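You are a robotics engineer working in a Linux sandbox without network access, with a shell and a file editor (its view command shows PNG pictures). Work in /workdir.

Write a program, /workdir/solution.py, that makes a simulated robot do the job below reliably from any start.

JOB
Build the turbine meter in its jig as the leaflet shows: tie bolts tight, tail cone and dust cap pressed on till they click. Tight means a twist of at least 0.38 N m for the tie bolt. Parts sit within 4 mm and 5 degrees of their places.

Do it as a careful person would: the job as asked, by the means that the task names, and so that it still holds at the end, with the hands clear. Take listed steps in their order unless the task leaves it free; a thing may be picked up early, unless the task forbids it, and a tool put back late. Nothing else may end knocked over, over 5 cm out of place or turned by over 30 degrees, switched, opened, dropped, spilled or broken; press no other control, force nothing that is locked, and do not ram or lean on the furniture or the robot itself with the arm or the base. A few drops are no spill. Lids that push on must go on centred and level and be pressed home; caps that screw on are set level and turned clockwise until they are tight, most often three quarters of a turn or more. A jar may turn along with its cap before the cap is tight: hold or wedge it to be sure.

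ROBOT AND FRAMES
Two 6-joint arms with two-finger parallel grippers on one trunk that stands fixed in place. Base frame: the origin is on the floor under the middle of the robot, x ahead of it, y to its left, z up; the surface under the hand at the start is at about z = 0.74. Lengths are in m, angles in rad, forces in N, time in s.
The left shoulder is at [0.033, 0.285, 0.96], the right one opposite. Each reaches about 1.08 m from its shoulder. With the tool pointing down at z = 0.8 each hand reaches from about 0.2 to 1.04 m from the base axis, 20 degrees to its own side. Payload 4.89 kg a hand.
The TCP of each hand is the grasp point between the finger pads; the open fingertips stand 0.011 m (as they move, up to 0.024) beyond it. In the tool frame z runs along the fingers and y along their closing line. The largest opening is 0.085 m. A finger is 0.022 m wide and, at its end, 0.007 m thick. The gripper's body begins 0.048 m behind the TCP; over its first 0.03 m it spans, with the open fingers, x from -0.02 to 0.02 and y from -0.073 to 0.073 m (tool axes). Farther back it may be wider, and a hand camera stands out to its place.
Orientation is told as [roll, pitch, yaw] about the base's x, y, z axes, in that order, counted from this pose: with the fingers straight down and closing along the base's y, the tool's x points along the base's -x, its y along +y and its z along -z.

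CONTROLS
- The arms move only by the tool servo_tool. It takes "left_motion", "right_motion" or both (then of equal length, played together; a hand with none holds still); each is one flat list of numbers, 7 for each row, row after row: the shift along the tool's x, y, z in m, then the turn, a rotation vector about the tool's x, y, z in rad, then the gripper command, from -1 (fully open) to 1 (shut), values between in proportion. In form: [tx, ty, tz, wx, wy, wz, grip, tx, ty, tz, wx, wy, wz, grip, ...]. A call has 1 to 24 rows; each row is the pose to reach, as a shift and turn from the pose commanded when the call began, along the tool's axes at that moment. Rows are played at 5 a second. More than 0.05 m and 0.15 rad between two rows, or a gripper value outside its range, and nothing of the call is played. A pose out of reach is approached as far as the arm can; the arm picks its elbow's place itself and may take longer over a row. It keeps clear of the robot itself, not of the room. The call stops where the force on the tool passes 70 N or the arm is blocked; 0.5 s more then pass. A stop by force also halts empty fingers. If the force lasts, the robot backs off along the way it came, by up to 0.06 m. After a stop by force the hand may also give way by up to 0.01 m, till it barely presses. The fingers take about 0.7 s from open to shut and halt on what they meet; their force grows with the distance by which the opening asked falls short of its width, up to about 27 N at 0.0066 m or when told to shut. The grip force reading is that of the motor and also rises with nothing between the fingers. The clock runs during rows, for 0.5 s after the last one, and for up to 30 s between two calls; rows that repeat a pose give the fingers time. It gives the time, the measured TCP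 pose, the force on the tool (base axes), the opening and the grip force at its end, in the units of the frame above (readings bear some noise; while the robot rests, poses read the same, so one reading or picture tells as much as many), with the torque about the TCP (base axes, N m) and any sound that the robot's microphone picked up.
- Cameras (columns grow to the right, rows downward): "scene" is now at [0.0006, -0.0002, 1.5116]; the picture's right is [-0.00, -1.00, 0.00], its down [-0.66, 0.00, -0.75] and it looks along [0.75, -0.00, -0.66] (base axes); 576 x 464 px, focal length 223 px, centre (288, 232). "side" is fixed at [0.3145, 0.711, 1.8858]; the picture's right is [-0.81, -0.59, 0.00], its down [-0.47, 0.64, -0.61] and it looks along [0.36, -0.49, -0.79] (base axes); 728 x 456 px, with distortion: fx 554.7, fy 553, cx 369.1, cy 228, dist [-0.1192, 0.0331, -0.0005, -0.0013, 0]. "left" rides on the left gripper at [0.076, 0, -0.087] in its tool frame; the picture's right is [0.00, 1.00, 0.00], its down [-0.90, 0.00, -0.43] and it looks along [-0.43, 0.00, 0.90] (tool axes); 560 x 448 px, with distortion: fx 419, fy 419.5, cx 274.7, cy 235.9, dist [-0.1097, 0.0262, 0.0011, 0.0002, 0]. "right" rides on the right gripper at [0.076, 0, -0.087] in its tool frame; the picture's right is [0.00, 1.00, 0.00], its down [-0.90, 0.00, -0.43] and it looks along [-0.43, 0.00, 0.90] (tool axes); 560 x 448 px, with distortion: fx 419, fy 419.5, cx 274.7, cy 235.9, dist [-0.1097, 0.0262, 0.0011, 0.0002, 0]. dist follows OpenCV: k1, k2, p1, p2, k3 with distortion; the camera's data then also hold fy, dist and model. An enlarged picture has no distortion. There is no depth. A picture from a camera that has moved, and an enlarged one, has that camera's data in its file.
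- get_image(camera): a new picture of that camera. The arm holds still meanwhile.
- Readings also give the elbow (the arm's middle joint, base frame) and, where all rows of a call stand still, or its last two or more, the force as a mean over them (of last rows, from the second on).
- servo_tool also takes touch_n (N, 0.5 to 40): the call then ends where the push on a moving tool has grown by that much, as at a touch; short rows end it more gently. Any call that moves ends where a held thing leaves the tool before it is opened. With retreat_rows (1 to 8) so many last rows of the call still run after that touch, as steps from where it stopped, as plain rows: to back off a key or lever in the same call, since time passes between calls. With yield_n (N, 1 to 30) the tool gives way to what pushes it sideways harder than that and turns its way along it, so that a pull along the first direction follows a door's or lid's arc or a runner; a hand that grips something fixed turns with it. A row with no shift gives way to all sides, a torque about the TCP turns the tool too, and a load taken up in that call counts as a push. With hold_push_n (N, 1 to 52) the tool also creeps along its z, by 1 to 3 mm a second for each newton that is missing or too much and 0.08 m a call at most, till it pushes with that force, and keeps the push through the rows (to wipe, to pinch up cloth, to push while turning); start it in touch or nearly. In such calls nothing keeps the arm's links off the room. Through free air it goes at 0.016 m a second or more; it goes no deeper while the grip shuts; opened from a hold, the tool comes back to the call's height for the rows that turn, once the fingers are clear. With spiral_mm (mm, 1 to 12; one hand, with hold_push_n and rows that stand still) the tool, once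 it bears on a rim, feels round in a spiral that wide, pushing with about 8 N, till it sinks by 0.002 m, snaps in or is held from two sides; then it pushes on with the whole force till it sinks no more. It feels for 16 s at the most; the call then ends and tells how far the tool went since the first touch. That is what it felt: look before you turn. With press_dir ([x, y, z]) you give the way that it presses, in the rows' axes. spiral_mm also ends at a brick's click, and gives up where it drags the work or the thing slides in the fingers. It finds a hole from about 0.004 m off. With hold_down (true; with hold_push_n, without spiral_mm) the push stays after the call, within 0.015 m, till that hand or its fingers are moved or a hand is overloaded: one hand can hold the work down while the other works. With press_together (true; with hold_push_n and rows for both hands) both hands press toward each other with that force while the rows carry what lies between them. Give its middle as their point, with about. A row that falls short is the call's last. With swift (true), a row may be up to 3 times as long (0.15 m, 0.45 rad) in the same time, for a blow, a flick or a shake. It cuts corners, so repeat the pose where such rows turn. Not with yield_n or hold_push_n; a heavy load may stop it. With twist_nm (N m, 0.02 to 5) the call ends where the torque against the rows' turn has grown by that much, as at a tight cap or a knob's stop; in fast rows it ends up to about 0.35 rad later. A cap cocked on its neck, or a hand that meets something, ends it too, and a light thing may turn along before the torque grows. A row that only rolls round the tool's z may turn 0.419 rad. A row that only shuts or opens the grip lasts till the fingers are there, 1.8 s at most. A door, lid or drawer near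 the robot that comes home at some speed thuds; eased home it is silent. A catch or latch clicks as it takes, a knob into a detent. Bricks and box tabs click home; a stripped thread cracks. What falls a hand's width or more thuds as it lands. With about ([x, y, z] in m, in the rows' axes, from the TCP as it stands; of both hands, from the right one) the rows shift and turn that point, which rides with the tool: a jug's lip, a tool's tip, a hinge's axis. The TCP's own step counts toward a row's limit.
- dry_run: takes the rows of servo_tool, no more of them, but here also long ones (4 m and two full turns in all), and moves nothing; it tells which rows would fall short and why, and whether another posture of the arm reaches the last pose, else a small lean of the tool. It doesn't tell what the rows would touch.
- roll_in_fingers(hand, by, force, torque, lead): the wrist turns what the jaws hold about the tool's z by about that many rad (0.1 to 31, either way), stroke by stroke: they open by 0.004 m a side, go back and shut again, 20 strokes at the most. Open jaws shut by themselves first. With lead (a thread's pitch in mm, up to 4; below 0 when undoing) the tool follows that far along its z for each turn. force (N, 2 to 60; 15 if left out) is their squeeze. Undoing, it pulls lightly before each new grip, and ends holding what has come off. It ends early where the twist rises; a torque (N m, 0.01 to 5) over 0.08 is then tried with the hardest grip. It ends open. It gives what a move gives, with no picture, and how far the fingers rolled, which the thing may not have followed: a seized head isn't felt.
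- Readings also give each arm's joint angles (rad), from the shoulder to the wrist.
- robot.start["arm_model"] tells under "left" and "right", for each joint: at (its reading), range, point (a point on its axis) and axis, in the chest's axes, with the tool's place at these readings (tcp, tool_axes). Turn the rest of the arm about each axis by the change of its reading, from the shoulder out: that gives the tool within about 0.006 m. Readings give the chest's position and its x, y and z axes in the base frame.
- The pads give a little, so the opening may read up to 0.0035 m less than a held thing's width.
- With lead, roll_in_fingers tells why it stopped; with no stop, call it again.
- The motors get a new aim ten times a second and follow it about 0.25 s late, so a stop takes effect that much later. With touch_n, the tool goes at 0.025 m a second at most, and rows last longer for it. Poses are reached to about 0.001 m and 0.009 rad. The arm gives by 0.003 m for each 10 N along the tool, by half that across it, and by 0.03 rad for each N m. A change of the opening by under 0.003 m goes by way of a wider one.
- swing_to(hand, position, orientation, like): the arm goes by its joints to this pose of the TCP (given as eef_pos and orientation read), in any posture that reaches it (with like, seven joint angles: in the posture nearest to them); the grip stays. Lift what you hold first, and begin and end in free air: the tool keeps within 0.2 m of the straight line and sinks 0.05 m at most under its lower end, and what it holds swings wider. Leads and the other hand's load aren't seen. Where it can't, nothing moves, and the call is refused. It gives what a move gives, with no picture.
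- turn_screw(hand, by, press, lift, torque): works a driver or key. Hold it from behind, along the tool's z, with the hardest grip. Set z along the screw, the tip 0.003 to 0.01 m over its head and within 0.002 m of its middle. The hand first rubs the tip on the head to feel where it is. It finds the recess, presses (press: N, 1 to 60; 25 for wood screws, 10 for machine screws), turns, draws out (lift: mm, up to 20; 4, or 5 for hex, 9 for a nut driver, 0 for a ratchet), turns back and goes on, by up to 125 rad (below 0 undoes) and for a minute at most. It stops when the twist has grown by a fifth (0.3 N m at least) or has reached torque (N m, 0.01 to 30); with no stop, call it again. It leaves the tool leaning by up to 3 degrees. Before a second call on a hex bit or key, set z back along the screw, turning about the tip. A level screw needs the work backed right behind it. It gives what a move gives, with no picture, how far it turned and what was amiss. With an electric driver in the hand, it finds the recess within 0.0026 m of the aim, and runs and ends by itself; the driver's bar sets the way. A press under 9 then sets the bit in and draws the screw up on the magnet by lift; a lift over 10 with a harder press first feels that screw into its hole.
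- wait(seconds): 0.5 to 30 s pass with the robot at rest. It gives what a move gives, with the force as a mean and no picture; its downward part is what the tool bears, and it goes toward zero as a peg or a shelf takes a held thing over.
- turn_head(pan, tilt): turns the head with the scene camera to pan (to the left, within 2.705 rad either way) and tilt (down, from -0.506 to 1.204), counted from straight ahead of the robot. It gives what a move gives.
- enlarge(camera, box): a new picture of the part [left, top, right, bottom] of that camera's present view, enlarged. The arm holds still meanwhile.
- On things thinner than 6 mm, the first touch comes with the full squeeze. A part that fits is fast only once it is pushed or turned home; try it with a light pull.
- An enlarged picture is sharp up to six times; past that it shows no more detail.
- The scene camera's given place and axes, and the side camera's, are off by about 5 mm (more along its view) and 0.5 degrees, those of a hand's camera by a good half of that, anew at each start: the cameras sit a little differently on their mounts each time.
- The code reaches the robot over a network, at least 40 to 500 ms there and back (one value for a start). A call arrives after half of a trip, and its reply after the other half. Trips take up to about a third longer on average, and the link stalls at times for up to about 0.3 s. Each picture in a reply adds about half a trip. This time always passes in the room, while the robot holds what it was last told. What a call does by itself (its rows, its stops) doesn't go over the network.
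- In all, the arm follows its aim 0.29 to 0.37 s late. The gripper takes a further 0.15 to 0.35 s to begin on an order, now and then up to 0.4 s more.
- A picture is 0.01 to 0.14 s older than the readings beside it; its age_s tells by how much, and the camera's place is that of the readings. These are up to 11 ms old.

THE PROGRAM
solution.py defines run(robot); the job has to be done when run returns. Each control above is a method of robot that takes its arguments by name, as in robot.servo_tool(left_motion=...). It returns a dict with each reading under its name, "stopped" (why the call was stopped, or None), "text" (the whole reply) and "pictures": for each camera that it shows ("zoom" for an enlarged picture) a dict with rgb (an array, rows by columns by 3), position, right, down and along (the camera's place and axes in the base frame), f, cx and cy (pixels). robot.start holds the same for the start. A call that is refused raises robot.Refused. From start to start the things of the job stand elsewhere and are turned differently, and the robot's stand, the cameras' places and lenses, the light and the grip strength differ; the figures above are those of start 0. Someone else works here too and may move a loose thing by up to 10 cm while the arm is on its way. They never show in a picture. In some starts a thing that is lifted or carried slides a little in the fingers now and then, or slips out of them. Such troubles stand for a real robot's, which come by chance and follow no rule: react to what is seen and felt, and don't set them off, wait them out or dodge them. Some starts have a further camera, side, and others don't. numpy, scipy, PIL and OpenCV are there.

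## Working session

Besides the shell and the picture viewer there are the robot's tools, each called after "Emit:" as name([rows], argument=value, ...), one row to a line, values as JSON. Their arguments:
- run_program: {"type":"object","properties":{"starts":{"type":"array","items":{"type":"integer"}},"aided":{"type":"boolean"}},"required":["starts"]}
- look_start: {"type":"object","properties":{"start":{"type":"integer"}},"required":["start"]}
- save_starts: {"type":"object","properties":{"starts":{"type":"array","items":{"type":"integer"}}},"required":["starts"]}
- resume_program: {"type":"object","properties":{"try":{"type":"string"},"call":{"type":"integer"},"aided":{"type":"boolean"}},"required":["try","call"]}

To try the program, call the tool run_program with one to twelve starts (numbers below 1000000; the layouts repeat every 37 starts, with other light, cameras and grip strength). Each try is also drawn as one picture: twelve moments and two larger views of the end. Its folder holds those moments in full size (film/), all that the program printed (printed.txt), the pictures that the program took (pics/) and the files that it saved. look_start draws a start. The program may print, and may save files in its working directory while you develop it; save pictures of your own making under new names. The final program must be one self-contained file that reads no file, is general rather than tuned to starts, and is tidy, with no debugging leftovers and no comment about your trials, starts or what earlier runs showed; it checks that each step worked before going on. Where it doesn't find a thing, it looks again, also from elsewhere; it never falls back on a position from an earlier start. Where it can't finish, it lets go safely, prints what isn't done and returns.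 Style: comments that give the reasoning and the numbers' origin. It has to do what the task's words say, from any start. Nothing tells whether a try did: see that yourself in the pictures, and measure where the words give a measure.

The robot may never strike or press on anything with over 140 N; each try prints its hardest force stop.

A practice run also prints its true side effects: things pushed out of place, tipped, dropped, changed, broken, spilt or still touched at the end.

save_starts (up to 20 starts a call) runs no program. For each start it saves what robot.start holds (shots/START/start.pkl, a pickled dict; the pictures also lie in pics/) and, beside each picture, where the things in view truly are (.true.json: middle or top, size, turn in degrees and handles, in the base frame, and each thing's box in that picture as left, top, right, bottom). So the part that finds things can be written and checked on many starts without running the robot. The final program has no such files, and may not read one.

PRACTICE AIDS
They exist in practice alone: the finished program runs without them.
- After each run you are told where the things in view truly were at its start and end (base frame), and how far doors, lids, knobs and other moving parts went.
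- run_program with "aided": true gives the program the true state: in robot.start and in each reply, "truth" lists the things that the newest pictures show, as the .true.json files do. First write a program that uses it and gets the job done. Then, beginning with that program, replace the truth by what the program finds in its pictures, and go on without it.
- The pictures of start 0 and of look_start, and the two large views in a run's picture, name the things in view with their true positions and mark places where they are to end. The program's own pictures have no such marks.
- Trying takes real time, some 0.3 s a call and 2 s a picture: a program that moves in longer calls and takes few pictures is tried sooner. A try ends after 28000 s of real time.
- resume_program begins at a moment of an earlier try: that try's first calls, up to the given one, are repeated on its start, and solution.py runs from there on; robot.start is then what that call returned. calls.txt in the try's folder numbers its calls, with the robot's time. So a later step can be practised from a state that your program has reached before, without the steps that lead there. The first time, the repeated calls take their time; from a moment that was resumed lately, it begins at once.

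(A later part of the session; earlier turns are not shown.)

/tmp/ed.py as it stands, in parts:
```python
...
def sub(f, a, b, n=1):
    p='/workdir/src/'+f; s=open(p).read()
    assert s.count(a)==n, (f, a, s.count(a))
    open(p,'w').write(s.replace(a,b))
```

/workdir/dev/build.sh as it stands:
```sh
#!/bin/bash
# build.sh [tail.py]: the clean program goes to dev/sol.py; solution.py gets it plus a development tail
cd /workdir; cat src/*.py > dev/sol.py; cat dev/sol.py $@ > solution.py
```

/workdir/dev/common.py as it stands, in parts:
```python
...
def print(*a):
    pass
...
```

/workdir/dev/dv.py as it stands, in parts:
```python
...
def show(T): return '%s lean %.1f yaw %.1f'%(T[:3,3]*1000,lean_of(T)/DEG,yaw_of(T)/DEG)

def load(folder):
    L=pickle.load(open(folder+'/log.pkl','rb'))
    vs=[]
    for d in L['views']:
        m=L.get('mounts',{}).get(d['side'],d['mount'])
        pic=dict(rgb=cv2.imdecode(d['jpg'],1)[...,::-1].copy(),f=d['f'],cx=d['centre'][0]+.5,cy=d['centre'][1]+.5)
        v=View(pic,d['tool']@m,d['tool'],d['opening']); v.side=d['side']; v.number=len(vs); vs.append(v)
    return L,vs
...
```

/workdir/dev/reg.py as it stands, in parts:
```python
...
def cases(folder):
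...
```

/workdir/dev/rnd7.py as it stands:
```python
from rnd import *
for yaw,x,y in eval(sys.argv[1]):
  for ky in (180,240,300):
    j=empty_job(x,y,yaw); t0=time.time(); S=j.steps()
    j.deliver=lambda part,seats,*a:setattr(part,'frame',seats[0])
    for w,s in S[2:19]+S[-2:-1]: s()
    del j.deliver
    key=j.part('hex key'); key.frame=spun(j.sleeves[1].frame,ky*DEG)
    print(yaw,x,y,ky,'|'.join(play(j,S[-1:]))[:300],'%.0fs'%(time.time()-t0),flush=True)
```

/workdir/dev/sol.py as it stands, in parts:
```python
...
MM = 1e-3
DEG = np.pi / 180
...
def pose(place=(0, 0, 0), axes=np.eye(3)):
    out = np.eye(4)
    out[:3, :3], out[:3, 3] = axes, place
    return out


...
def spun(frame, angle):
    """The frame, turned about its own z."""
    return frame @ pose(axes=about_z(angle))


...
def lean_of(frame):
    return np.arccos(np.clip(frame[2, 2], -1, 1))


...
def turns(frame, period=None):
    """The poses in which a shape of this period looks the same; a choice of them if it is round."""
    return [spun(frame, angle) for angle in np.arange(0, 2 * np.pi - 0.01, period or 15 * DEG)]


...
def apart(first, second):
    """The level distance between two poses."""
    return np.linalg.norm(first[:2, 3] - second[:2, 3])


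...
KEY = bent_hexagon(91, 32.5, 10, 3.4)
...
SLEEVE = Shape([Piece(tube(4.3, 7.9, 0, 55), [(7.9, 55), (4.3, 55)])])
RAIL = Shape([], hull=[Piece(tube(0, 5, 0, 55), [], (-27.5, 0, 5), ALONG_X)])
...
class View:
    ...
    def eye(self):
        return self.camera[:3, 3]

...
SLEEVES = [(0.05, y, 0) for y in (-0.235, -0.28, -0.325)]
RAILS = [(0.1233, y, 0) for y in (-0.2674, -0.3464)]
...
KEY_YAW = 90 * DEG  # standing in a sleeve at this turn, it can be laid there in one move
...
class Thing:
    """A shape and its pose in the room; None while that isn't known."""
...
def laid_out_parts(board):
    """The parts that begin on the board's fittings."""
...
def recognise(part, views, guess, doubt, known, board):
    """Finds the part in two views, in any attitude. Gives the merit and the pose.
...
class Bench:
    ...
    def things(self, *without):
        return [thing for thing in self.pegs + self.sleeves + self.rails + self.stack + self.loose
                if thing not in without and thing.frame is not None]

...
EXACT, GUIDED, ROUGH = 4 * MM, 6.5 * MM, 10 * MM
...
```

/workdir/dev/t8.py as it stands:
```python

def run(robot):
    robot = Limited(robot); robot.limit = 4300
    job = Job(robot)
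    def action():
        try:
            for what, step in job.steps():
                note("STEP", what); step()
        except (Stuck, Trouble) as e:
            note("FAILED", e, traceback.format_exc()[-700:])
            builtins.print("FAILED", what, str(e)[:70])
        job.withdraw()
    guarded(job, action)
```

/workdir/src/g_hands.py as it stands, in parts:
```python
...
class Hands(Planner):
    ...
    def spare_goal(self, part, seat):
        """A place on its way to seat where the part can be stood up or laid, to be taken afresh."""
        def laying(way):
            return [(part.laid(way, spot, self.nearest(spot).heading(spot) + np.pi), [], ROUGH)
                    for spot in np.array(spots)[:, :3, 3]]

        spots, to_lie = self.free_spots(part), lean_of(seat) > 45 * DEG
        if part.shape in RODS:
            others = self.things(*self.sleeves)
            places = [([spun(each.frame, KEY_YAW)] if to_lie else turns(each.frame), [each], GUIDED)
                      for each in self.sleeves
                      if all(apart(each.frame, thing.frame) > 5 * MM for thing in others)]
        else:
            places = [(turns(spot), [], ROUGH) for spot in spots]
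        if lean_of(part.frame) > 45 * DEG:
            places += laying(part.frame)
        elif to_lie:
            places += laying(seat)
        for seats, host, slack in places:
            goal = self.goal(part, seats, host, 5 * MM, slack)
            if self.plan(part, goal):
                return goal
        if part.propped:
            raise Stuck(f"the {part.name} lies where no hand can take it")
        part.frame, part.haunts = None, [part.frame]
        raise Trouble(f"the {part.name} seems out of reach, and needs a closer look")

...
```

```bash
cd /tmp; python3 - <<'E'
from ed import sub
sub('g_hands.py','''            others = self.things(*self.sleeves)
            places = [([spun(each.frame, KEY_YAW)] if to_lie else turns(each.frame), [each], GUIDED)
                      for each in self.sleeves
                      if all(apart(each.frame, thing.frame) > 5 * MM for thing in others)]
''','''            others = self.things(*self.sleeves)
            empty = [sleeve for sleeve in self.sleeves
                     if all(apart(sleeve.frame, thing.frame) > 5 * MM for thing in others)]
            places = [([spun(each.frame, KEY_YAW)], [each], GUIDED) for each in empty if to_lie]
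            places += [(turns(each.frame), [each], GUIDED) for each in empty]
''')
E
cd /workdir; dev/build.sh dev/log.py dev/common.py dev/t8.py; cd dev; export OMP_NUM_THREADS=1 OPENBLAS_NUM_THREADS=1; python3 rnd7.py "[(0,.785,-.145),(0,.835,.005)]" > /tmp/a.txt & cat > k3.py <<'E'
from reg import *
for f in ('016_start0','016_start1','016_start10','016_start4','015_start0','015_start1','017_start8','018_start15'):
    for e,part,views,guess,known,B in cases('/workdir/runs/'+f):
        if part.shape is KEY and any(t.shape is SLEEVE for t in known):
            t0=time.time(); m,fr=recognise(part,views,guess,0.02+part.shape.extent/3,known,B)
            print(f,e['view'],'%.2f'%m,show(fr),'was',e['line'][20:70],'%.0fs'%(time.time()-t0),flush=True)
E
timeout 280 python3 k3.py; wait; cat /tmp/a.txt
```

```text
0 0.785 -0.145 180  key r-50 1s
0 0.785 -0.145 240 hex key NONE [  50. -280.    0.] lean 0.0 yaw -120.0| key r60|hex key NONE [  50. -235.    0.] lean 0.0 yaw -90.0| key r60|hex key NONE [  50. -280.    0.] lean 0.0 yaw -105.0| key r60|hex key NONE [  50. -235.    0.] lean 0.0 yaw -90.0| key r60|hex key NONE [  50. -280.    0.] lean 0.0 yaw -105.0|  20s
0 0.785 -0.145 300 hex key NONE [  50. -280.    0.] lean 0.0 yaw -60.0| key r60|hex key NONE [  50. -235.    0.] lean 0.0 yaw -90.0| key r60|hex key NONE [  50. -280.    0.] lean 0.0 yaw -105.0| key r60|hex key NONE [  50. -235.    0.] lean 0.0 yaw -90.0| key r60|hex key NONE [  50. -280.    0.] lean 0.0 yaw -105.0| k 19s
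0 0.835 0.005 180 hex key NONE [  50. -280.    0.] lean 0.0 yaw 180.0| key r45| key r60 4s
0 0.835 0.005 240 hex key NONE [  50. -280.    0.] lean 0.0 yaw -120.0| key r60|hex key NONE [  50. -235.    0.] lean 0.0 yaw -90.0| key r60|hex key NONE [  50. -280.    0.] lean 0.0 yaw -90.0| key r60|hex key NONE [  50. -235.    0.] lean 0.0 yaw -90.0| key r60|hex key NONE [  50. -280.    0.] lean 0.0 yaw -90.0| ke 22s
0 0.835 0.005 300 hex key NONE [  50. -280.    0.] lean 0.0 yaw -60.0| key r60|hex key NONE [  50. -235.    0.] lean 0.0 yaw -90.0| key r60|hex key NONE [  50. -280.    0.] lean 0.0 yaw -90.0| key r60|hex key NONE [  50. -235.    0.] lean 0.0 yaw -90.0| key r60|hex key NONE [  50. -280.    0.] lean 0.0 yaw -90.0| key 21s
```

```bash
cd /tmp; python3 - <<'E'
from ed import sub
sub('g_hands.py','''            places = [([spun(each.frame, KEY_YAW)], [each], GUIDED) for each in empty if to_lie]
            places += [(turns(each.frame), [each], GUIDED) for each in empty]
''','''            places = [(turns(each.frame), [each], GUIDED) for each in empty]
            if to_lie:  # the key, which is turned as near to KEY_YAW as it will go
                places = [([spun(each.frame, KEY_YAW + off * DEG)], [each], GUIDED)
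                          for off in (0, 45, -45, 90, -90) for each in empty]
''')
E
cd /workdir; dev/build.sh dev/log.py dev/common.py dev/t8.py; cd dev; export OMP_NUM_THREADS=1 OPENBLAS_NUM_THREADS=1; python3 rnd7.py "[(0,.785,-.145),(0,.835,.005)]" > /tmp/a.txt & cat > k3.py <<'E'
from reg import *
key=laid_out_parts(np.eye(4))[-1]
for f in ('016_start0','017_start8'):
    L,vs=load('/workdir/runs/'+f); ev=[e for e in L['events'] if e['shape']=='KEY' and e['what'] in('check','locate') and lean_of(e['fit'])<0.3][:2]
    B=L['board']; known=[Thing(SLEEVE,B@pose(p)) for p in SLEEVES]+[Thing(RAIL,B@pose(p)) for p in RAILS]
    t0=time.time(); m,fr=recognise(key,[vs[e['view']] for e in ev],spun(ev[0]['fit'],1.5),0.039,known,B)
    print(f,'%.2f'%m,show(fr),'was',show(ev[0]['fit']),'%.0fs'%(time.time()-t0),flush=True)
E
timeout 280 python3 k3.py; wait; cat /tmp/a.txt
```

```text
0 0.785 -0.145 180  key r-50 1s
0 0.785 -0.145 240 hex key NONE [  50. -280.    0.] lean 0.0 yaw -120.0| key r45| key r60 5s
0 0.785 -0.145 300 hex key NONE [  50. -280.    0.] lean 0.0 yaw -60.0| key r-45| key r60 6s
0 0.835 0.005 180 hex key NONE [  50. -280.    0.] lean 0.0 yaw 180.0| key r45| key r60 5s
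0 0.835 0.005 240 hex key NONE [  50. -280.    0.] lean 0.0 yaw -120.0| key r50| key r-60 13s
0 0.835 0.005 300 hex key NONE [  50. -280.    0.] lean 0.0 yaw -60.0| key r50| key r-60 9sTraceback (most recent call last):
  File "/workdir/dev/k3.py", line 6, in <module>
    t0=time.time(); m,fr=recognise(key,[vs[e['view']] for e in ev],spun(ev[0]['fit'],1.5),0.039,known,B)
                                                                        ~~^^^
IndexError: list index out of range
```

```bash
cd /workdir/dev; export OMP_NUM_THREADS=1 OPENBLAS_NUM_THREADS=1; grep -c "check hex key" $(ls ../runs/*/log.pkl | sed 's/log.pkl/notes.txt/') 2>/dev/null | grep -v ":0"; sed -i "s/('016_start0','017_start8')/sys.argv[1:]/" k3.py; timeout 280 python3 k3.py $(grep -c "check hex key" $(ls ../runs/*/log.pkl | sed 's/log.pkl/notes.txt/') 2>/dev/null | grep -v ":0" | cut -d/ -f3 | tail -3)
```

```text
../runs/014_start0/notes.txt:1
../runs/015_start0/notes.txt:2
../runs/016_start1/notes.txt:1
../runs/016_start10/notes.txt:1
../runs/016_start3/notes.txt:1
../runs/016_start4/notes.txt:2
016_start10 0.80 [ 834.81 -330.97  749.01] lean 0.5 yaw 91.0 was [ 836.51 -330.4   748.95] lean 1.9 yaw 90.1 11s
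016_start3 0.84 [ 462.99 -718.11  748.44] lean 0.3 yaw 30.2 was [ 463.82 -718.32  748.64] lean 0.9 yaw 30.2 11s
016_start4 0.77 [ 881.69 -228.55  747.4 ] lean 2.5 yaw 89.6 was [ 884.68 -229.84  748.88] lean 0.5 yaw 88.6 11s
```

Emit:
run_program(starts=[24,25,26,27,28,29,30,31,32,33,34,35])

```text
start 24: the program ran to its end; ended at 2802 s after 1276 calls; force stops 0; side effects: none; picture: runs/023_start24/film.png
truly, at the start (base frame, m): green gasket middle [0.755, 0.155, 0.759], turned -90.0 degrees; green gasket middle [0.755, 0.073, 0.759], turned -90.0 degrees; green gasket middle [0.837, 0.155, 0.759], turned -90.0 degrees; green gasket middle [0.837, 0.073, 0.759], turned -90.0 degrees; inlet spool middle [0.696, 0.333, 0.764], turned -64.0 degrees; flow straightener middle [0.878, 0.372, 0.755], turned -77.0 degrees; shaft carrier middle [0.833, 0.226, 0.78], turned -94.0 degrees; ball bearing middle [0.979, 0.046, 0.752], turned 6.0 degrees; ball bearing middle [0.74, -0.063, 0.752], turned -48.0 degrees; rotor middle [0.942, -0.464, 0.747], turned -140.0 degrees; clear housing middle [0.791, -0.466, 0.77], turned -69.0 degrees; pick-up collar middle [0.905, -0.159, 0.755], turned 0.0 degrees; outlet flange middle [0.944, 0.185, 0.766], turned -10.0 degrees; tail cone middle [0.816, -0.36, 0.757], turned 109.0 degrees; tie bolt middle [0.885, -0.28, 0.817], turned -90.0 degrees; tie bolt middle [0.885, -0.325, 0.817], turned -90.0 degrees
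truly, at the end (base frame, m): green gasket middle [0.834, -0.046, 0.816], turned -105.0 degrees; green gasket middle [0.834, -0.045, 0.764], turned -105.0 degrees; green gasket middle [0.835, -0.046, 0.87], turned -89.0 degrees; green gasket middle [0.835, -0.046, 0.798], turned -90.0 degrees; inlet spool middle [0.835, -0.046, 0.786], turned -79.0 degrees; flow straightener middle [0.834, -0.046, 0.791], turned -94.0 degrees; shaft carrier middle [0.834, -0.046, 0.832], turned 26.0 degrees; ball bearing middle [0.834, -0.046, 0.852], turned 6.0 degrees; ball bearing middle [0.834, -0.046, 0.83], turned -52.0 degrees; rotor middle [0.834, -0.046, 0.841], turned -119.0 degrees; clear housing middle [0.834, -0.046, 0.848], turned -39.0 degrees; pick-up collar middle [0.824, -0.047, 0.835], turned -90.0 degrees; outlet flange middle [0.829, -0.036, 0.89], turned 30.0 degrees; tail cone middle [0.834, -0.046, 0.865], turned 124.0 degrees; tie bolt middle [0.878, -0.046, 0.823], turned -62.0 degrees; tie bolt middle [0.813, -0.008, 0.823], turned -19.0 degrees
done 2802

start 25: the program ran to its end; ended at 2057 s after 955 calls; force stops 0; side effects: none; picture: runs/023_start25/film.png
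truly, at the start (base frame, m): green gasket middle [0.755, 0.055, 0.759], turned -90.0 degrees; green gasket middle [0.755, -0.027, 0.759], turned -90.0 degrees; green gasket middle [0.837, 0.055, 0.759], turned -90.0 degrees; green gasket middle [0.837, -0.027, 0.759], turned -90.0 degrees; inlet spool middle [0.725, -0.107, 0.768], turned -127.0 degrees; flow straightener middle [0.93, -0.172, 0.763], turned 86.0 degrees; shaft carrier middle [0.949, 0.006, 0.78], turned -10.0 degrees; ball bearing middle [0.87, 0.181, 0.752], turned -61.0 degrees; ball bearing middle [0.992, -0.286, 0.752], turned 41.0 degrees; rotor middle [0.9, -0.26, 0.755], turned -130.0 degrees; clear housing middle [0.82, -0.564, 0.77], turned 128.0 degrees; pick-up collar middle [0.716, -0.416, 0.755], turned 39.0 degrees; outlet flange middle [0.699, 0.191, 0.764], turned 140.0 degrees; tail cone middle [0.716, -0.179, 0.757], turned -166.0 degrees; tie bolt middle [0.885, -0.38, 0.817], turned -90.0 degrees; tie bolt middle [0.885, -0.425, 0.817], turned -90.0 degrees
truly, at the end (base frame, m): green gasket middle [0.835, -0.146, 0.816], turned -105.0 degrees; green gasket middle [0.834, -0.146, 0.764], turned -90.0 degrees; green gasket middle [0.835, -0.147, 0.87], turned -105.0 degrees; green gasket middle [0.835, -0.146, 0.798], turned -90.0 degrees; inlet spool middle [0.834, -0.146, 0.786], turned -127.0 degrees; flow straightener middle [0.834, -0.146, 0.791], turned 87.0 degrees; shaft carrier middle [0.834, -0.146, 0.832], turned -26.0 degrees; ball bearing middle [0.834, -0.146, 0.83], turned -92.0 degrees; ball bearing middle [0.834, -0.146, 0.852], turned 37.0 degrees; rotor middle [0.834, -0.146, 0.841], turned -121.0 degrees; clear housing middle [0.834, -0.146, 0.848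], turned 156.0 degrees; pick-up collar middle [0.824, -0.146, 0.835], turned -91.0 degrees; outlet flange middle [0.829, -0.155, 0.89], turned 150.0 degrees; tail cone middle [0.834, -0.146, 0.865], turned -167.0 degrees; tie bolt middle [0.878, -0.146, 0.823], turned -64.0 degrees; tie bolt middle [0.813, -0.108, 0.823], turned -79.0 degrees
done 2056

start 26: the program ran to its end; ended at 2523 s after 1173 calls; force stops 0; side effects: none; picture: runs/023_start26/film.png
truly, at the start (base frame, m): green gasket middle [0.755, 0.155, 0.759], turned -90.0 degrees; green gasket middle [0.755, 0.073, 0.759], turned -90.0 degrees; green gasket middle [0.837, 0.155, 0.759], turned -90.0 degrees; green gasket middle [0.837, 0.073, 0.759], turned -90.0 degrees; inlet spool middle [0.75, 0.255, 0.768], turned -90.0 degrees; flow straightener middle [0.716, -0.166, 0.763], turned -123.0 degrees; shaft carrier middle [0.729, 0.333, 0.777], turned -67.0 degrees; ball bearing middle [0.709, -0.009, 0.752], turned -151.0 degrees; ball bearing middle [0.935, -0.177, 0.752], turned 145.0 degrees; rotor middle [0.776, -0.131, 0.755], turned 76.0 degrees; clear housing middle [0.708, -0.254, 0.778], turned 14.0 degrees; pick-up collar middle [0.782, -0.38, 0.755], turned -78.0 degrees; outlet flange middle [0.87, 0.32, 0.765], turned 102.0 degrees; tail cone middle [0.934, -0.106, 0.757], turned -23.0 degrees; tie bolt middle [0.885, -0.28, 0.817], turned -90.0 degrees; tie bolt middle [0.885, -0.325, 0.817], turned -90.0 degrees
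truly, at the end (base frame, m): green gasket middle [0.835, -0.045, 0.816], turned -106.0 degrees; green gasket middle [0.836, -0.046, 0.764], turned -105.0 degrees; green gasket middle [0.835, -0.046, 0.87], turned -91.0 degrees; green gasket middle [0.836, -0.045, 0.798], turned -91.0 degrees; inlet spool middle [0.836, -0.045, 0.786], turned -90.0 degrees; flow straightener middle [0.836, -0.045, 0.791], turned -124.0 degrees; shaft carrier middle [0.836, -0.045, 0.832], turned -72.0 degrees; ball bearing middle [0.835, -0.045, 0.83], turned -156.0 degrees; ball bearing middle [0.836, -0.045, 0.852], turned 158.0 degrees; rotor middle [0.836, -0.045, 0.841], turned 78.0 degrees; clear housing middle [0.836, -0.045, 0.848], turned 29.0 degrees; pick-up collar middle [0.826, -0.045, 0.835], turned -90.0 degrees; outlet flange middle [0.83, -0.036, 0.89], turned 30.0 degrees; tail cone middle [0.836, -0.045, 0.865], turned -24.0 degrees; tie bolt middle [0.879, -0.046, 0.823], turned -60.0 degrees; tie bolt middle [0.814, -0.008, 0.823], turned -92.0 degrees
done 2522

start 27: the program ran to its end; ended at 2222 s after 1005 calls; force stops 0; side effects: none; picture: runs/023_start27/film.png
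truly, at the start (base frame, m): green gasket middle [0.705, 0.155, 0.759], turned -90.0 degrees; green gasket middle [0.705, 0.073, 0.759], turned -90.0 degrees; green gasket middle [0.787, 0.155, 0.759], turned -90.0 degrees; green gasket middle [0.787, 0.073, 0.759], turned -90.0 degrees; inlet spool middle [0.881, 0.124, 0.768], turned -129.0 degrees; flow straightener middle [0.942, -0.155, 0.763], turned -104.0 degrees; shaft carrier middle [0.727, 0.382, 0.772], turned 107.0 degrees; ball bearing middle [0.942, -0.266, 0.752], turned -126.0 degrees; ball bearing middle [0.969, 0.114, 0.744], turned -14.0 degrees; rotor middle [0.837, -0.468, 0.747], turned 15.0 degrees; clear housing middle [0.662, -0.278, 0.778], turned -146.0 degrees; pick-up collar middle [0.682, -0.418, 0.753], turned -17.0 degrees; outlet flange middle [0.884, 0.289, 0.766], turned -2.0 degrees; tail cone middle [0.856, 0.056, 0.757], turned 117.0 degrees; tie bolt middle [0.835, -0.28, 0.817], turned -90.0 degrees; tie bolt middle [0.835, -0.325, 0.817], turned -90.0 degrees
truly, at the end (base frame, m): green gasket middle [0.785, -0.046, 0.816], turned -104.0 degrees; green gasket middle [0.785, -0.045, 0.764], turned -105.0 degrees; green gasket middle [0.786, -0.045, 0.87], turned -104.0 degrees; green gasket middle [0.786, -0.045, 0.798], turned -106.0 degrees; inlet spool middle [0.785, -0.045, 0.786], turned -144.0 degrees; flow straightener middle [0.786, -0.045, 0.791], turned -108.0 degrees; shaft carrier middle [0.786, -0.045, 0.832], turned -146.0 degrees; ball bearing middle [0.786, -0.045, 0.852], turned -91.0 degrees; ball bearing middle [0.786, -0.045, 0.83], turned -46.0 degrees; rotor middle [0.786, -0.046, 0.841], turned 41.0 degrees; clear housing middle [0.786,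 -0.046, 0.848], turned -131.0 degrees; pick-up collar middle [0.776, -0.045, 0.835], turned -90.0 degrees; outlet flange middle [0.78, -0.036, 0.89], turned 30.0 degrees; tail cone middle [0.786, -0.045, 0.865], turned 102.0 degrees; tie bolt middle [0.828, -0.046, 0.823], turned -64.0 degrees; tie bolt middle [0.764, -0.008, 0.823], turned -95.0 degrees
done 2222

start 28: the program ran to its end; ended at 826 s after 388 calls; force stops 0; side effects: none; picture: runs/023_start28/film.png
truly, at the start (base frame, m): green gasket middle [0.705, 0.105, 0.759], turned -90.0 degrees; green gasket middle [0.705, 0.023, 0.759], turned -90.0 degrees; green gasket middle [0.787, 0.105, 0.759], turned -90.0 degrees; green gasket middle [0.787, 0.023, 0.759], turned -90.0 degrees; inlet spool middle [0.872, 0.067, 0.768], turned -178.0 degrees; flow straightener middle [0.643, -0.103, 0.759], turned -66.0 degrees; shaft carrier middle [0.679, 0.2, 0.78], turned -65.0 degrees; ball bearing middle [0.949, -0.315, 0.752], turned -151.0 degrees; ball bearing middle [0.908, -0.141, 0.752], turned -5.0 degrees; rotor middle [0.735, -0.518, 0.747], turned -95.0 degrees; clear housing middle [0.661, -0.221, 0.778], turned 9.0 degrees; pick-up collar middle [0.658, -0.439, 0.752], turned -79.0 degrees; outlet flange middle [0.954, 0.24, 0.766], turned -107.0 degrees; tail cone middle [0.87, -0.309, 0.757], turned -25.0 degrees; tie bolt middle [0.835, -0.33, 0.817], turned -90.0 degrees; tie bolt middle [0.835, -0.375, 0.817], turned -90.0 degrees
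truly, at the end (base frame, m): green gasket middle [0.786, -0.096, 0.816], turned -103.0 degrees; green gasket middle [0.786, -0.096, 0.764], turned -104.0 degrees; green gasket middle [0.786, -0.096, 0.87], turned -104.0 degrees; green gasket middle [0.786, -0.096, 0.798], turned -103.0 degrees; inlet spool middle [0.786, -0.096, 0.786], turned 167.0 degrees; flow straightener middle [0.786, -0.096, 0.791], turned -63.0 degrees; shaft carrier middle [0.786, -0.096, 0.832], turned 12.0 degrees; ball bearing middle [0.786, -0.096, 0.852], turned -129.0 degrees; ball bearing middle [0.786, -0.096, 0.83], turned -3.0 degrees; rotor middle [0.786, -0.096, 0.841], turned -66.0 degrees; clear housing middle [0.786, -0.096, 0.848], turned 25.0 degrees; pick-up collar middle [0.776, -0.096, 0.835], turned -89.0 degrees; outlet flange middle [0.796, -0.096, 0.89], turned -90.0 degrees; tail cone middle [0.786, -0.096, 0.865], turned 7.0 degrees; tie bolt middle [0.828, -0.096, 0.83], turned -44.0 degrees; tie bolt middle [0.763, -0.059, 0.83], turned -104.0 degrees
FAILED tighten the tie bolts the hex key lies where no hand can take it
done 826

start 29: the program ran to its end; ended at 2247 s after 1017 calls; force stops 0; side effects: none; picture: runs/023_start29/film.png
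truly, at the start (base frame, m): green gasket middle [0.705, 0.205, 0.759], turned -90.0 degrees; green gasket middle [0.705, 0.123, 0.759], turned -90.0 degrees; green gasket middle [0.787, 0.205, 0.759], turned -90.0 degrees; green gasket middle [0.787, 0.123, 0.759], turned -90.0 degrees; inlet spool middle [0.72, 0.388, 0.764], turned -58.0 degrees; flow straightener middle [0.637, 0.037, 0.758], turned 15.0 degrees; shaft carrier middle [0.702, 0.302, 0.78], turned 18.0 degrees; ball bearing middle [0.929, -0.032, 0.752], turned -121.0 degrees; ball bearing middle [0.65, 0.125, 0.748], turned -66.0 degrees; rotor middle [0.696, 0.052, 0.755], turned 150.0 degrees; clear housing middle [0.693, -0.217, 0.778], turned 178.0 degrees; pick-up collar middle [0.753, -0.332, 0.755], turned 34.0 degrees; outlet flange middle [0.831, 0.317, 0.766], turned -4.0 degrees; tail cone middle [0.797, -0.218, 0.757], turned -80.0 degrees; tie bolt middle [0.835, -0.23, 0.817], turned -90.0 degrees; tie bolt middle [0.835, -0.275, 0.817], turned -90.0 degrees
truly, at the end (base frame, m): green gasket middle [0.784, 0.006, 0.816], turned -104.0 degrees; green gasket middle [0.784, 0.005, 0.764], turned -105.0 degrees; green gasket middle [0.785, 0.006, 0.87], turned -106.0 degrees; green gasket middle [0.785, 0.006, 0.798], turned -90.0 degrees; inlet spool middle [0.785, 0.005, 0.786], turned -89.0 degrees; flow straightener middle [0.785, 0.005, 0.791], turned 3.0 degrees; shaft carrier middle [0.785, 0.005, 0.832], turned 46.0 degrees; ball bearing middle [0.784, 0.006, 0.83], turned -127.0 degrees; ball bearing middle [0.784, 0.006, 0.852], turned 124.0 degrees; rotor middle [0.784, 0.006, 0.841], turned 134.0 degrees; clear housing middle [0.785, 0.006, 0.848], turned -167.0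 degrees; pick-up collar middle [0.775, 0.006, 0.835], turned -91.0 degrees; outlet flange middle [0.78, 0.015, 0.89], turned 29.0 degrees; tail cone middle [0.785, 0.005, 0.865], turned -65.0 degrees; tie bolt middle [0.828, 0.004, 0.823], turned -78.0 degrees; tie bolt middle [0.764, 0.042, 0.823], turned -21.0 degrees
done 2246

start 30: the program ran to its end; ended at 2514 s after 1175 calls; force stops 0; side effects: none; picture: runs/023_start30/film.png
truly, at the start (base frame, m): green gasket middle [0.705, 0.155, 0.759], turned -90.0 degrees; green gasket middle [0.705, 0.073, 0.759], turned -90.0 degrees; green gasket middle [0.787, 0.155, 0.759], turned -90.0 degrees; green gasket middle [0.787, 0.073, 0.759], turned -90.0 degrees; inlet spool middle [0.658, -0.089, 0.768], turned -21.0 degrees; flow straightener middle [0.848, 0.064, 0.763], turned 77.0 degrees; shaft carrier middle [0.694, 0.242, 0.78], turned 26.0 degrees; ball bearing middle [0.844, 0.165, 0.752], turned 13.0 degrees; ball bearing middle [0.72, -0.292, 0.752], turned -146.0 degrees; rotor middle [0.911, -0.017, 0.755], turned 98.0 degrees; clear housing middle [0.643, -0.303, 0.776], turned -51.0 degrees; pick-up collar middle [0.659, -0.397, 0.752], turned -103.0 degrees; outlet flange middle [0.896, 0.297, 0.766], turned -13.0 degrees; tail cone middle [0.723, -0.049, 0.757], turned -16.0 degrees; tie bolt middle [0.835, -0.28, 0.817], turned -90.0 degrees; tie bolt middle [0.835, -0.325, 0.817], turned -90.0 degrees
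truly, at the end (base frame, m): green gasket middle [0.785, -0.046, 0.816], turned -108.0 degrees; green gasket middle [0.785, -0.045, 0.764], turned -106.0 degrees; green gasket middle [0.784, -0.046, 0.87], turned -107.0 degrees; green gasket middle [0.785, -0.046, 0.798], turned -108.0 degrees; inlet spool middle [0.785, -0.045, 0.786], turned -23.0 degrees; flow straightener middle [0.785, -0.046, 0.791], turned 60.0 degrees; shaft carrier middle [0.785, -0.046, 0.832], turned 69.0 degrees; ball bearing middle [0.785, -0.046, 0.852], turned -6.0 degrees; ball bearing middle [0.785, -0.046, 0.83], turned -138.0 degrees; rotor middle [0.785, -0.046, 0.841], turned 105.0 degrees; clear housing middle [0.785, -0.046, 0.848], turned -45.0 degrees; pick-up collar middle [0.774, -0.046, 0.835], turned -92.0 degrees; outlet flange middle [0.795, -0.046, 0.89], turned -91.0 degrees; tail cone middle [0.785, -0.046, 0.865], turned -18.0 degrees; tie bolt middle [0.828, -0.046, 0.823], turned -62.0 degrees; tie bolt middle [0.764, -0.008, 0.823], turned -82.0 degrees
done 2513

start 31: the program ran to its end; ended at 2201 s after 1084 calls; force stops 0; side effects: none; picture: runs/023_start31/film.png
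truly, at the start (base frame, m): green gasket middle [0.755, 0.055, 0.759], turned -90.0 degrees; green gasket middle [0.755, -0.027, 0.759], turned -90.0 degrees; green gasket middle [0.837, 0.055, 0.759], turned -90.0 degrees; green gasket middle [0.837, -0.027, 0.759], turned -90.0 degrees; inlet spool middle [0.771, 0.129, 0.768], turned 125.0 degrees; flow straightener middle [0.709, -0.142, 0.763], turned -24.0 degrees; shaft carrier middle [0.731, 0.235, 0.776], turned -14.0 degrees; ball bearing middle [0.84, -0.369, 0.752], turned 40.0 degrees; ball bearing middle [0.678, 0.073, 0.744], turned -71.0 degrees; rotor middle [0.689, -0.371, 0.747], turned -34.0 degrees; clear housing middle [0.941, -0.216, 0.778], turned -25.0 degrees; pick-up collar middle [0.719, -0.456, 0.755], turned -85.0 degrees; outlet flange middle [0.938, 0.084, 0.766], turned -126.0 degrees; tail cone middle [0.741, -0.193, 0.757], turned -90.0 degrees; tie bolt middle [0.885, -0.38, 0.817], turned -90.0 degrees; tie bolt middle [0.885, -0.425, 0.817], turned -90.0 degrees
truly, at the end (base frame, m): green gasket middle [0.834, -0.144, 0.816], turned -106.0 degrees; green gasket middle [0.835, -0.145, 0.764], turned -91.0 degrees; green gasket middle [0.834, -0.145, 0.87], turned -145.0 degrees; green gasket middle [0.834, -0.145, 0.798], turned -137.0 degrees; inlet spool middle [0.834, -0.145, 0.786], turned 109.0 degrees; flow straightener middle [0.834, -0.145, 0.791], turned -21.0 degrees; shaft carrier middle [0.834, -0.145, 0.832], turned -76.0 degrees; ball bearing middle [0.834, -0.145, 0.83], turned 67.0 degrees; ball bearing middle [0.834, -0.145, 0.852], turned -103.0 degrees; rotor middle [0.834, -0.145, 0.841], turned -21.0 degrees; clear housing middle [0.834, -0.145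, 0.848], turned -11.0 degrees; pick-up collar middle [0.823, -0.144, 0.835], turned -96.0 degrees; outlet flange middle [0.845, -0.145, 0.89], turned -91.0 degrees; tail cone middle [0.834, -0.145, 0.865], turned -91.0 degrees; tie bolt middle [0.878, -0.146, 0.823], turned -64.0 degrees; tie bolt middle [0.814, -0.108, 0.823], turned -79.0 degrees
done 2200

start 32: the program ran to its end; ended at 564 s after 285 calls; force stops 0; side effects: none; picture: runs/023_start32/film.png
truly, at the start (base frame, m): green gasket middle [0.805, 0.105, 0.759], turned -90.0 degrees; green gasket middle [0.805, 0.023, 0.759], turned -90.0 degrees; green gasket middle [0.887, 0.105, 0.759], turned -90.0 degrees; green gasket middle [0.887, 0.023, 0.759], turned -90.0 degrees; inlet spool middle [0.816, 0.302, 0.76], turned -29.0 degrees; flow straightener middle [0.952, 0.105, 0.763], turned -94.0 degrees; shaft carrier middle [0.732, 0.199, 0.776], turned -120.0 degrees; ball bearing middle [0.869, 0.187, 0.752], turned -66.0 degrees; ball bearing middle [0.721, -0.107, 0.744], turned -29.0 degrees; rotor middle [1.043, -0.133, 0.755], turned 143.0 degrees; clear housing middle [0.819, -0.394, 0.778], turned 162.0 degrees; pick-up collar middle [0.793, -0.115, 0.755], turned -95.0 degrees; outlet flange middle [0.991, 0.223, 0.766], turned 102.0 degrees; tail cone middle [0.759, -0.251, 0.757], turned 35.0 degrees; tie bolt middle [0.935, -0.33, 0.817], turned -90.0 degrees; tie bolt middle [0.935, -0.375, 0.817], turned -90.0 degrees
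truly, at the end (base frame, m): green gasket middle [0.884, -0.095, 0.816], turned -105.0 degrees; green gasket middle [0.885, -0.095, 0.764], turned -90.0 degrees; green gasket middle [0.883, -0.094, 0.87], turned -106.0 degrees; green gasket middle [0.884, -0.095, 0.798], turned -105.0 degrees; inlet spool middle [0.884, -0.095, 0.786], turned -43.0 degrees; flow straightener middle [0.884, -0.095, 0.791], turned -100.0 degrees; shaft carrier middle [0.884, -0.095, 0.832], turned -179.0 degrees; ball bearing middle [0.884, -0.095, 0.852], turned -95.0 degrees; ball bearing middle [0.884, -0.094, 0.83], turned -31.0 degrees; rotor middle [0.884, -0.095, 0.841], turned 137.0 degrees; clear housing middle [0.883, -0.095, 0.848], turned -168.0 degrees; pick-up collar middle [0.873, -0.094, 0.835], turned -91.0 degrees; outlet flange middle [0.991, 0.223, 0.766], turned 102.0 degrees; tail cone middle [0.884, -0.095, 0.865], turned 44.0 degrees; tie bolt middle [0.935, -0.33, 0.817], turned -90.0 degrees; tie bolt middle [0.935, -0.375, 0.817], turned -90.0 degrees
FAILED fit the outlet flange the outlet flange lies where no hand can take it
done 563

start 33: the program ran to its end; ended at 2829 s after 1196 calls; force stops 0; side effects: none; picture: runs/023_start33/film.png
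truly, at the start (base frame, m): green gasket middle [0.755, 0.105, 0.759], turned -90.0 degrees; green gasket middle [0.755, 0.023, 0.759], turned -90.0 degrees; green gasket middle [0.837, 0.105, 0.759], turned -90.0 degrees; green gasket middle [0.837, 0.023, 0.759], turned -90.0 degrees; inlet spool middle [0.728, 0.284, 0.764], turned 107.0 degrees; flow straightener middle [0.983, 0.026, 0.763], turned 146.0 degrees; shaft carrier middle [0.887, 0.197, 0.78], turned 91.0 degrees; ball bearing middle [0.99, 0.079, 0.752], turned -157.0 degrees; ball bearing middle [0.699, -0.155, 0.748], turned -117.0 degrees; rotor middle [0.895, -0.217, 0.755], turned -168.0 degrees; clear housing middle [0.738, -0.332, 0.778], turned 86.0 degrees; pick-up collar middle [0.915, -0.525, 0.747], turned -95.0 degrees; outlet flange middle [1.01, 0.183, 0.765], turned 98.0 degrees; tail cone middle [0.851, -0.231, 0.757], turned -178.0 degrees; tie bolt middle [0.885, -0.33, 0.817], turned -90.0 degrees; tie bolt middle [0.885, -0.375, 0.817], turned -90.0 degrees
truly, at the end (base frame, m): green gasket middle [0.834, -0.094, 0.816], turned -105.0 degrees; green gasket middle [0.835, -0.095, 0.764], turned -106.0 degrees; green gasket middle [0.834, -0.095, 0.87], turned -106.0 degrees; green gasket middle [0.835, -0.095, 0.798], turned -91.0 degrees; inlet spool middle [0.835, -0.095, 0.786], turned 76.0 degrees; flow straightener middle [0.834, -0.094, 0.791], turned 143.0 degrees; shaft carrier middle [0.834, -0.094, 0.832], turned 59.0 degrees; ball bearing middle [0.834, -0.094, 0.852], turned -171.0 degrees; ball bearing middle [0.834, -0.094, 0.83], turned -174.0 degrees; rotor middle [0.834, -0.094, 0.841], turned -153.0 degrees; clear housing middle [0.834, -0.094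, 0.848], turned 101.0 degrees; pick-up collar middle [0.823, -0.094, 0.835], turned -91.0 degrees; outlet flange middle [0.829, -0.104, 0.89], turned 149.0 degrees; tail cone middle [0.834, -0.094, 0.865], turned -164.0 degrees; tie bolt middle [0.878, -0.096, 0.823], turned -95.0 degrees; tie bolt middle [0.814, -0.057, 0.823], turned -67.0 degrees
done 2829

start 34: the program ran to its end; ended at 2219 s after 1067 calls; force stops 0; side effects: none; picture: runs/023_start34/film.png
truly, at the start (base frame, m): green gasket middle [0.755, 0.105, 0.759], turned -90.0 degrees; green gasket middle [0.755, 0.023, 0.759], turned -90.0 degrees; green gasket middle [0.837, 0.105, 0.759], turned -90.0 degrees; green gasket middle [0.837, 0.023, 0.759], turned -90.0 degrees; inlet spool middle [0.825, 0.287, 0.764], turned -39.0 degrees; flow straightener middle [0.724, 0.23, 0.763], turned -161.0 degrees; shaft carrier middle [0.864, 0.2, 0.78], turned 83.0 degrees; ball bearing middle [0.772, -0.167, 0.752], turned -160.0 degrees; ball bearing middle [0.913, -0.148, 0.752], turned -49.0 degrees; rotor middle [0.932, 0.001, 0.755], turned 167.0 degrees; clear housing middle [0.706, -0.075, 0.778], turned -177.0 degrees; pick-up collar middle [0.773, -0.52, 0.747], turned -79.0 degrees; outlet flange middle [0.974, 0.222, 0.766], turned 12.0 degrees; tail cone middle [0.923, -0.073, 0.757], turned 90.0 degrees; tie bolt middle [0.885, -0.33, 0.817], turned -90.0 degrees; tie bolt middle [0.885, -0.375, 0.817], turned -90.0 degrees
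truly, at the end (base frame, m): green gasket middle [0.834, -0.095, 0.816], turned -105.0 degrees; green gasket middle [0.834, -0.096, 0.764], turned -105.0 degrees; green gasket middle [0.835, -0.095, 0.87], turned -107.0 degrees; green gasket middle [0.834, -0.095, 0.798], turned -90.0 degrees; inlet spool middle [0.834, -0.095, 0.786], turned -70.0 degrees; flow straightener middle [0.834, -0.095, 0.791], turned 166.0 degrees; shaft carrier middle [0.834, -0.095, 0.832], turned 52.0 degrees; ball bearing middle [0.834, -0.095, 0.852], turned -161.0 degrees; ball bearing middle [0.834, -0.095, 0.83], turned -50.0 degrees; rotor middle [0.834, -0.095, 0.841], turned 166.0 degrees; clear housing middle [0.834, -0.095, 0.848], turned -178.0 degrees; pick-up collar middle [0.824, -0.095, 0.835], turned -91.0 degrees; outlet flange middle [0.829, -0.085, 0.89], turned 30.0 degrees; tail cone middle [0.834, -0.095, 0.865], turned 60.0 degrees; tie bolt middle [0.877, -0.096, 0.823], turned -92.0 degrees; tie bolt middle [0.813, -0.058, 0.823], turned -64.0 degrees
done 2218

start 35: the program ran to its end; ended at 520 s after 208 calls; force stops 0; side effects: none; picture: runs/023_start35/film.png
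truly, at the start (base frame, m): green gasket middle [0.705, 0.155, 0.759], turned -90.0 degrees; green gasket middle [0.705, 0.073, 0.759], turned -90.0 degrees; green gasket middle [0.787, 0.155, 0.759], turned -90.0 degrees; green gasket middle [0.787, 0.073, 0.759], turned -90.0 degrees; inlet spool middle [0.729, 0.38, 0.76], turned 72.0 degrees; flow straightener middle [1.032, 0.209, 0.755], turned 93.0 degrees; shaft carrier middle [0.667, -0.002, 0.78], turned 103.0 degrees; ball bearing middle [0.782, -0.196, 0.752], turned 52.0 degrees; ball bearing middle [0.755, -0.333, 0.752], turned 27.0 degrees; rotor middle [0.687, -0.083, 0.755], turned 111.0 degrees; clear housing middle [0.769, -0.27, 0.778], turned 169.0 degrees; pick-up collar middle [0.799, -0.481, 0.747], turned -106.0 degrees; outlet flange middle [0.895, 0.304, 0.766], turned 157.0 degrees; tail cone middle [0.892, 0.148, 0.757], turned -177.0 degrees; tie bolt middle [0.835, -0.28, 0.817], turned -90.0 degrees; tie bolt middle [0.835, -0.325, 0.817], turned -90.0 degrees
truly, at the end (base frame, m): green gasket middle [0.705, 0.155, 0.759], turned -90.0 degrees; green gasket middle [0.785, -0.046, 0.764], turned -105.0 degrees; green gasket middle [0.787, 0.155, 0.759], turned -90.0 degrees; green gasket middle [0.787, 0.073, 0.759], turned -90.0 degrees; inlet spool middle [0.785, -0.045, 0.786], turned 27.0 degrees; flow straightener middle [1.032, 0.209, 0.755], turned 93.0 degrees; shaft carrier middle [0.667, -0.002, 0.78], turned 103.0 degrees; ball bearing middle [0.782, -0.196, 0.752], turned 52.0 degrees; ball bearing middle [0.755, -0.333, 0.752], turned 27.0 degrees; rotor middle [0.687, -0.083, 0.755], turned 111.0 degrees; clear housing middle [0.769, -0.27, 0.778], turned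 169.0 degrees; pick-up collar middle [0.799, -0.481, 0.747], turned -106.0 degrees; outlet flange middle [0.895, 0.304, 0.766], turned 157.0 degrees; tail cone middle [0.892, 0.148, 0.757], turned -177.0 degrees; tie bolt middle [0.835, -0.28, 0.817], turned -90.0 degrees; tie bolt middle [0.835, -0.325, 0.817], turned -90.0 degrees
FAILED fit the flow straightener the flow straightener can't be found
done 519
```

```bash
cd /workdir; ls runs | tail -15; wc -l src/*.py; tail -40 runs/023_start28/notes.txt | cut -c1-260
```

```text
020_start59
021_start38
022_start38
023_start24
023_start25
023_start26
023_start27
023_start28
023_start29
023_start30
023_start31
023_start32
023_start33
023_start34
023_start35
   122 src/a_head.py
   220 src/b_shapes.py
   258 src/c_vision.py
   231 src/d_hand.py
   134 src/e_board.py
   358 src/e_parts.py
   407 src/f_bench.py
   293 src/g_hands.py
   256 src/h_key.py
    91 src/i_job.py
  2370 total
  683 rectify mark 0.55 [-0.03 0.68 0.00] #78
  683 hold2 tie bolt #79
  683 hold tie bolt 0.88 [0.66 -0.33 1.41] [0.28 -0.00 0.00] #78
  689 aim [-0.24 0.18 -0.39] None
  698 push 6 [-0.82 -0.17 0.51] [1.40 0.10 1.00] stopped in row 19 (right hand): the force on the tool changed by as much as was asked
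  703 check tie bolt 0.94 [0.07 -0.10 -0.02] 0.49 -0.00 #80
  703 STEP set a tie bolt
  703 plan tie bolt right 27.00 [0.12 -0.09] (834.4 -420.0 903.2 l0.0 y-15) (764.0 -131.7 916.2 l0.3 y15)
  708 locate tie bolt 0.89 (835.1 -420.1 747.9 l0.0 y-0) 0.00 #81
  713 down [0.83 -0.11 0.70] None
  714 grip 13.00 [-0.40 0.00 0.10] 42.40
  720 rectify mark 0.57 [-0.58 0.58 0.00] #83
  720 rectify mark 0.57 [-0.00 0.18 0.00] #82
  720 hold2 tie bolt #83
  720 hold tie bolt 0.91 [-0.20 -0.17 -0.65] [0.01 -0.40 0.00] #82
  726 aim [0.02 -0.01 -0.61] None
  735 push 6 [-0.57 -1.06 2.19] [-2.00 -1.90 -0.50] stopped in row 18 (right hand): the force on the tool changed by as much as was asked
  739 check tie bolt 0.93 [-0.25 -1.15 0.17] 0.19 -0.00 #84
  739 STEP tighten the tie bolts
  739 plan hex key right 20.80 [0.08 -1.21] (893.4 -428.1 779.4 l30.0 y-90) (816.0 -375.0 825.3 l60.0 y-0)
  746 locate hex key 0.93 (893.4 -351.1 761.0 l89.8 y180) 0.00 #85
  751 down [0.27 -0.46 0.08] None
  753 grip 7.50 [-0.60 -0.50 0.00] 42.70
  761 rectify mark 0.86 [-0.91 0.40 0.00] #87
  761 rectify mark 0.84 [0.11 0.16 0.00] #86
  761 hold2 hex key #87
  761 hold hex key 0.85 [0.42 -0.05 0.09] [0.06 -0.34 0.40] #86
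  765 aim [-0.20 -0.10 -0.15] None
  774 push 6 [-0.70 -0.39 3.15] [4.10 -0.80 -3.10] stopped in row 16 (right hand): the force on the tool changed by as much as was asked
  779 check hex key 0.94 [0.20 -0.09 0.81] 1.66 -0.30 #88
  779 plan hex key right 20.80 [0.13 -1.61] (834.4 -367.3 837.2 l30.0 y-89) (834.5 -367.3 836.4 l30.0 y-90)
  784 locate hex key 0.72 (836.9 -374.7 748.8 l0.0 y95) 0.00 #89
  790 down [0.49 0.60 -0.03] None
  792 grip 6.10 [-2.70 -1.40 0.10] 41.20
  794 stroke right -67.00 186.00
  798 TROUBLE the right arm was stopped on its way: stopped in row 18 (right hand): the held thing left the tool
  815 examine hex key 0.86 (797.9 -288.4 745.9 l87.0 y-175) (833.5 -252.3 747.9 l0.0 y0) #90
  815 examine2 hex key #91
  815 TROUBLE no grasp suits the hex key
  815 FAILED the hex key lies where no hand can take it T), self.fitted(FLANGE)[0]) |     ~~~~~~~~~~~~^^^^^^^^^^^^^^^^^^^^^^^^^^^^^^^^^^^^^^^^^^^^^^^^^^^^^^^^^^^^^^^^^ |   File "solution.py", line 2268, in tighten |     goal = self.stand_key(arm, key, hold) | 
```

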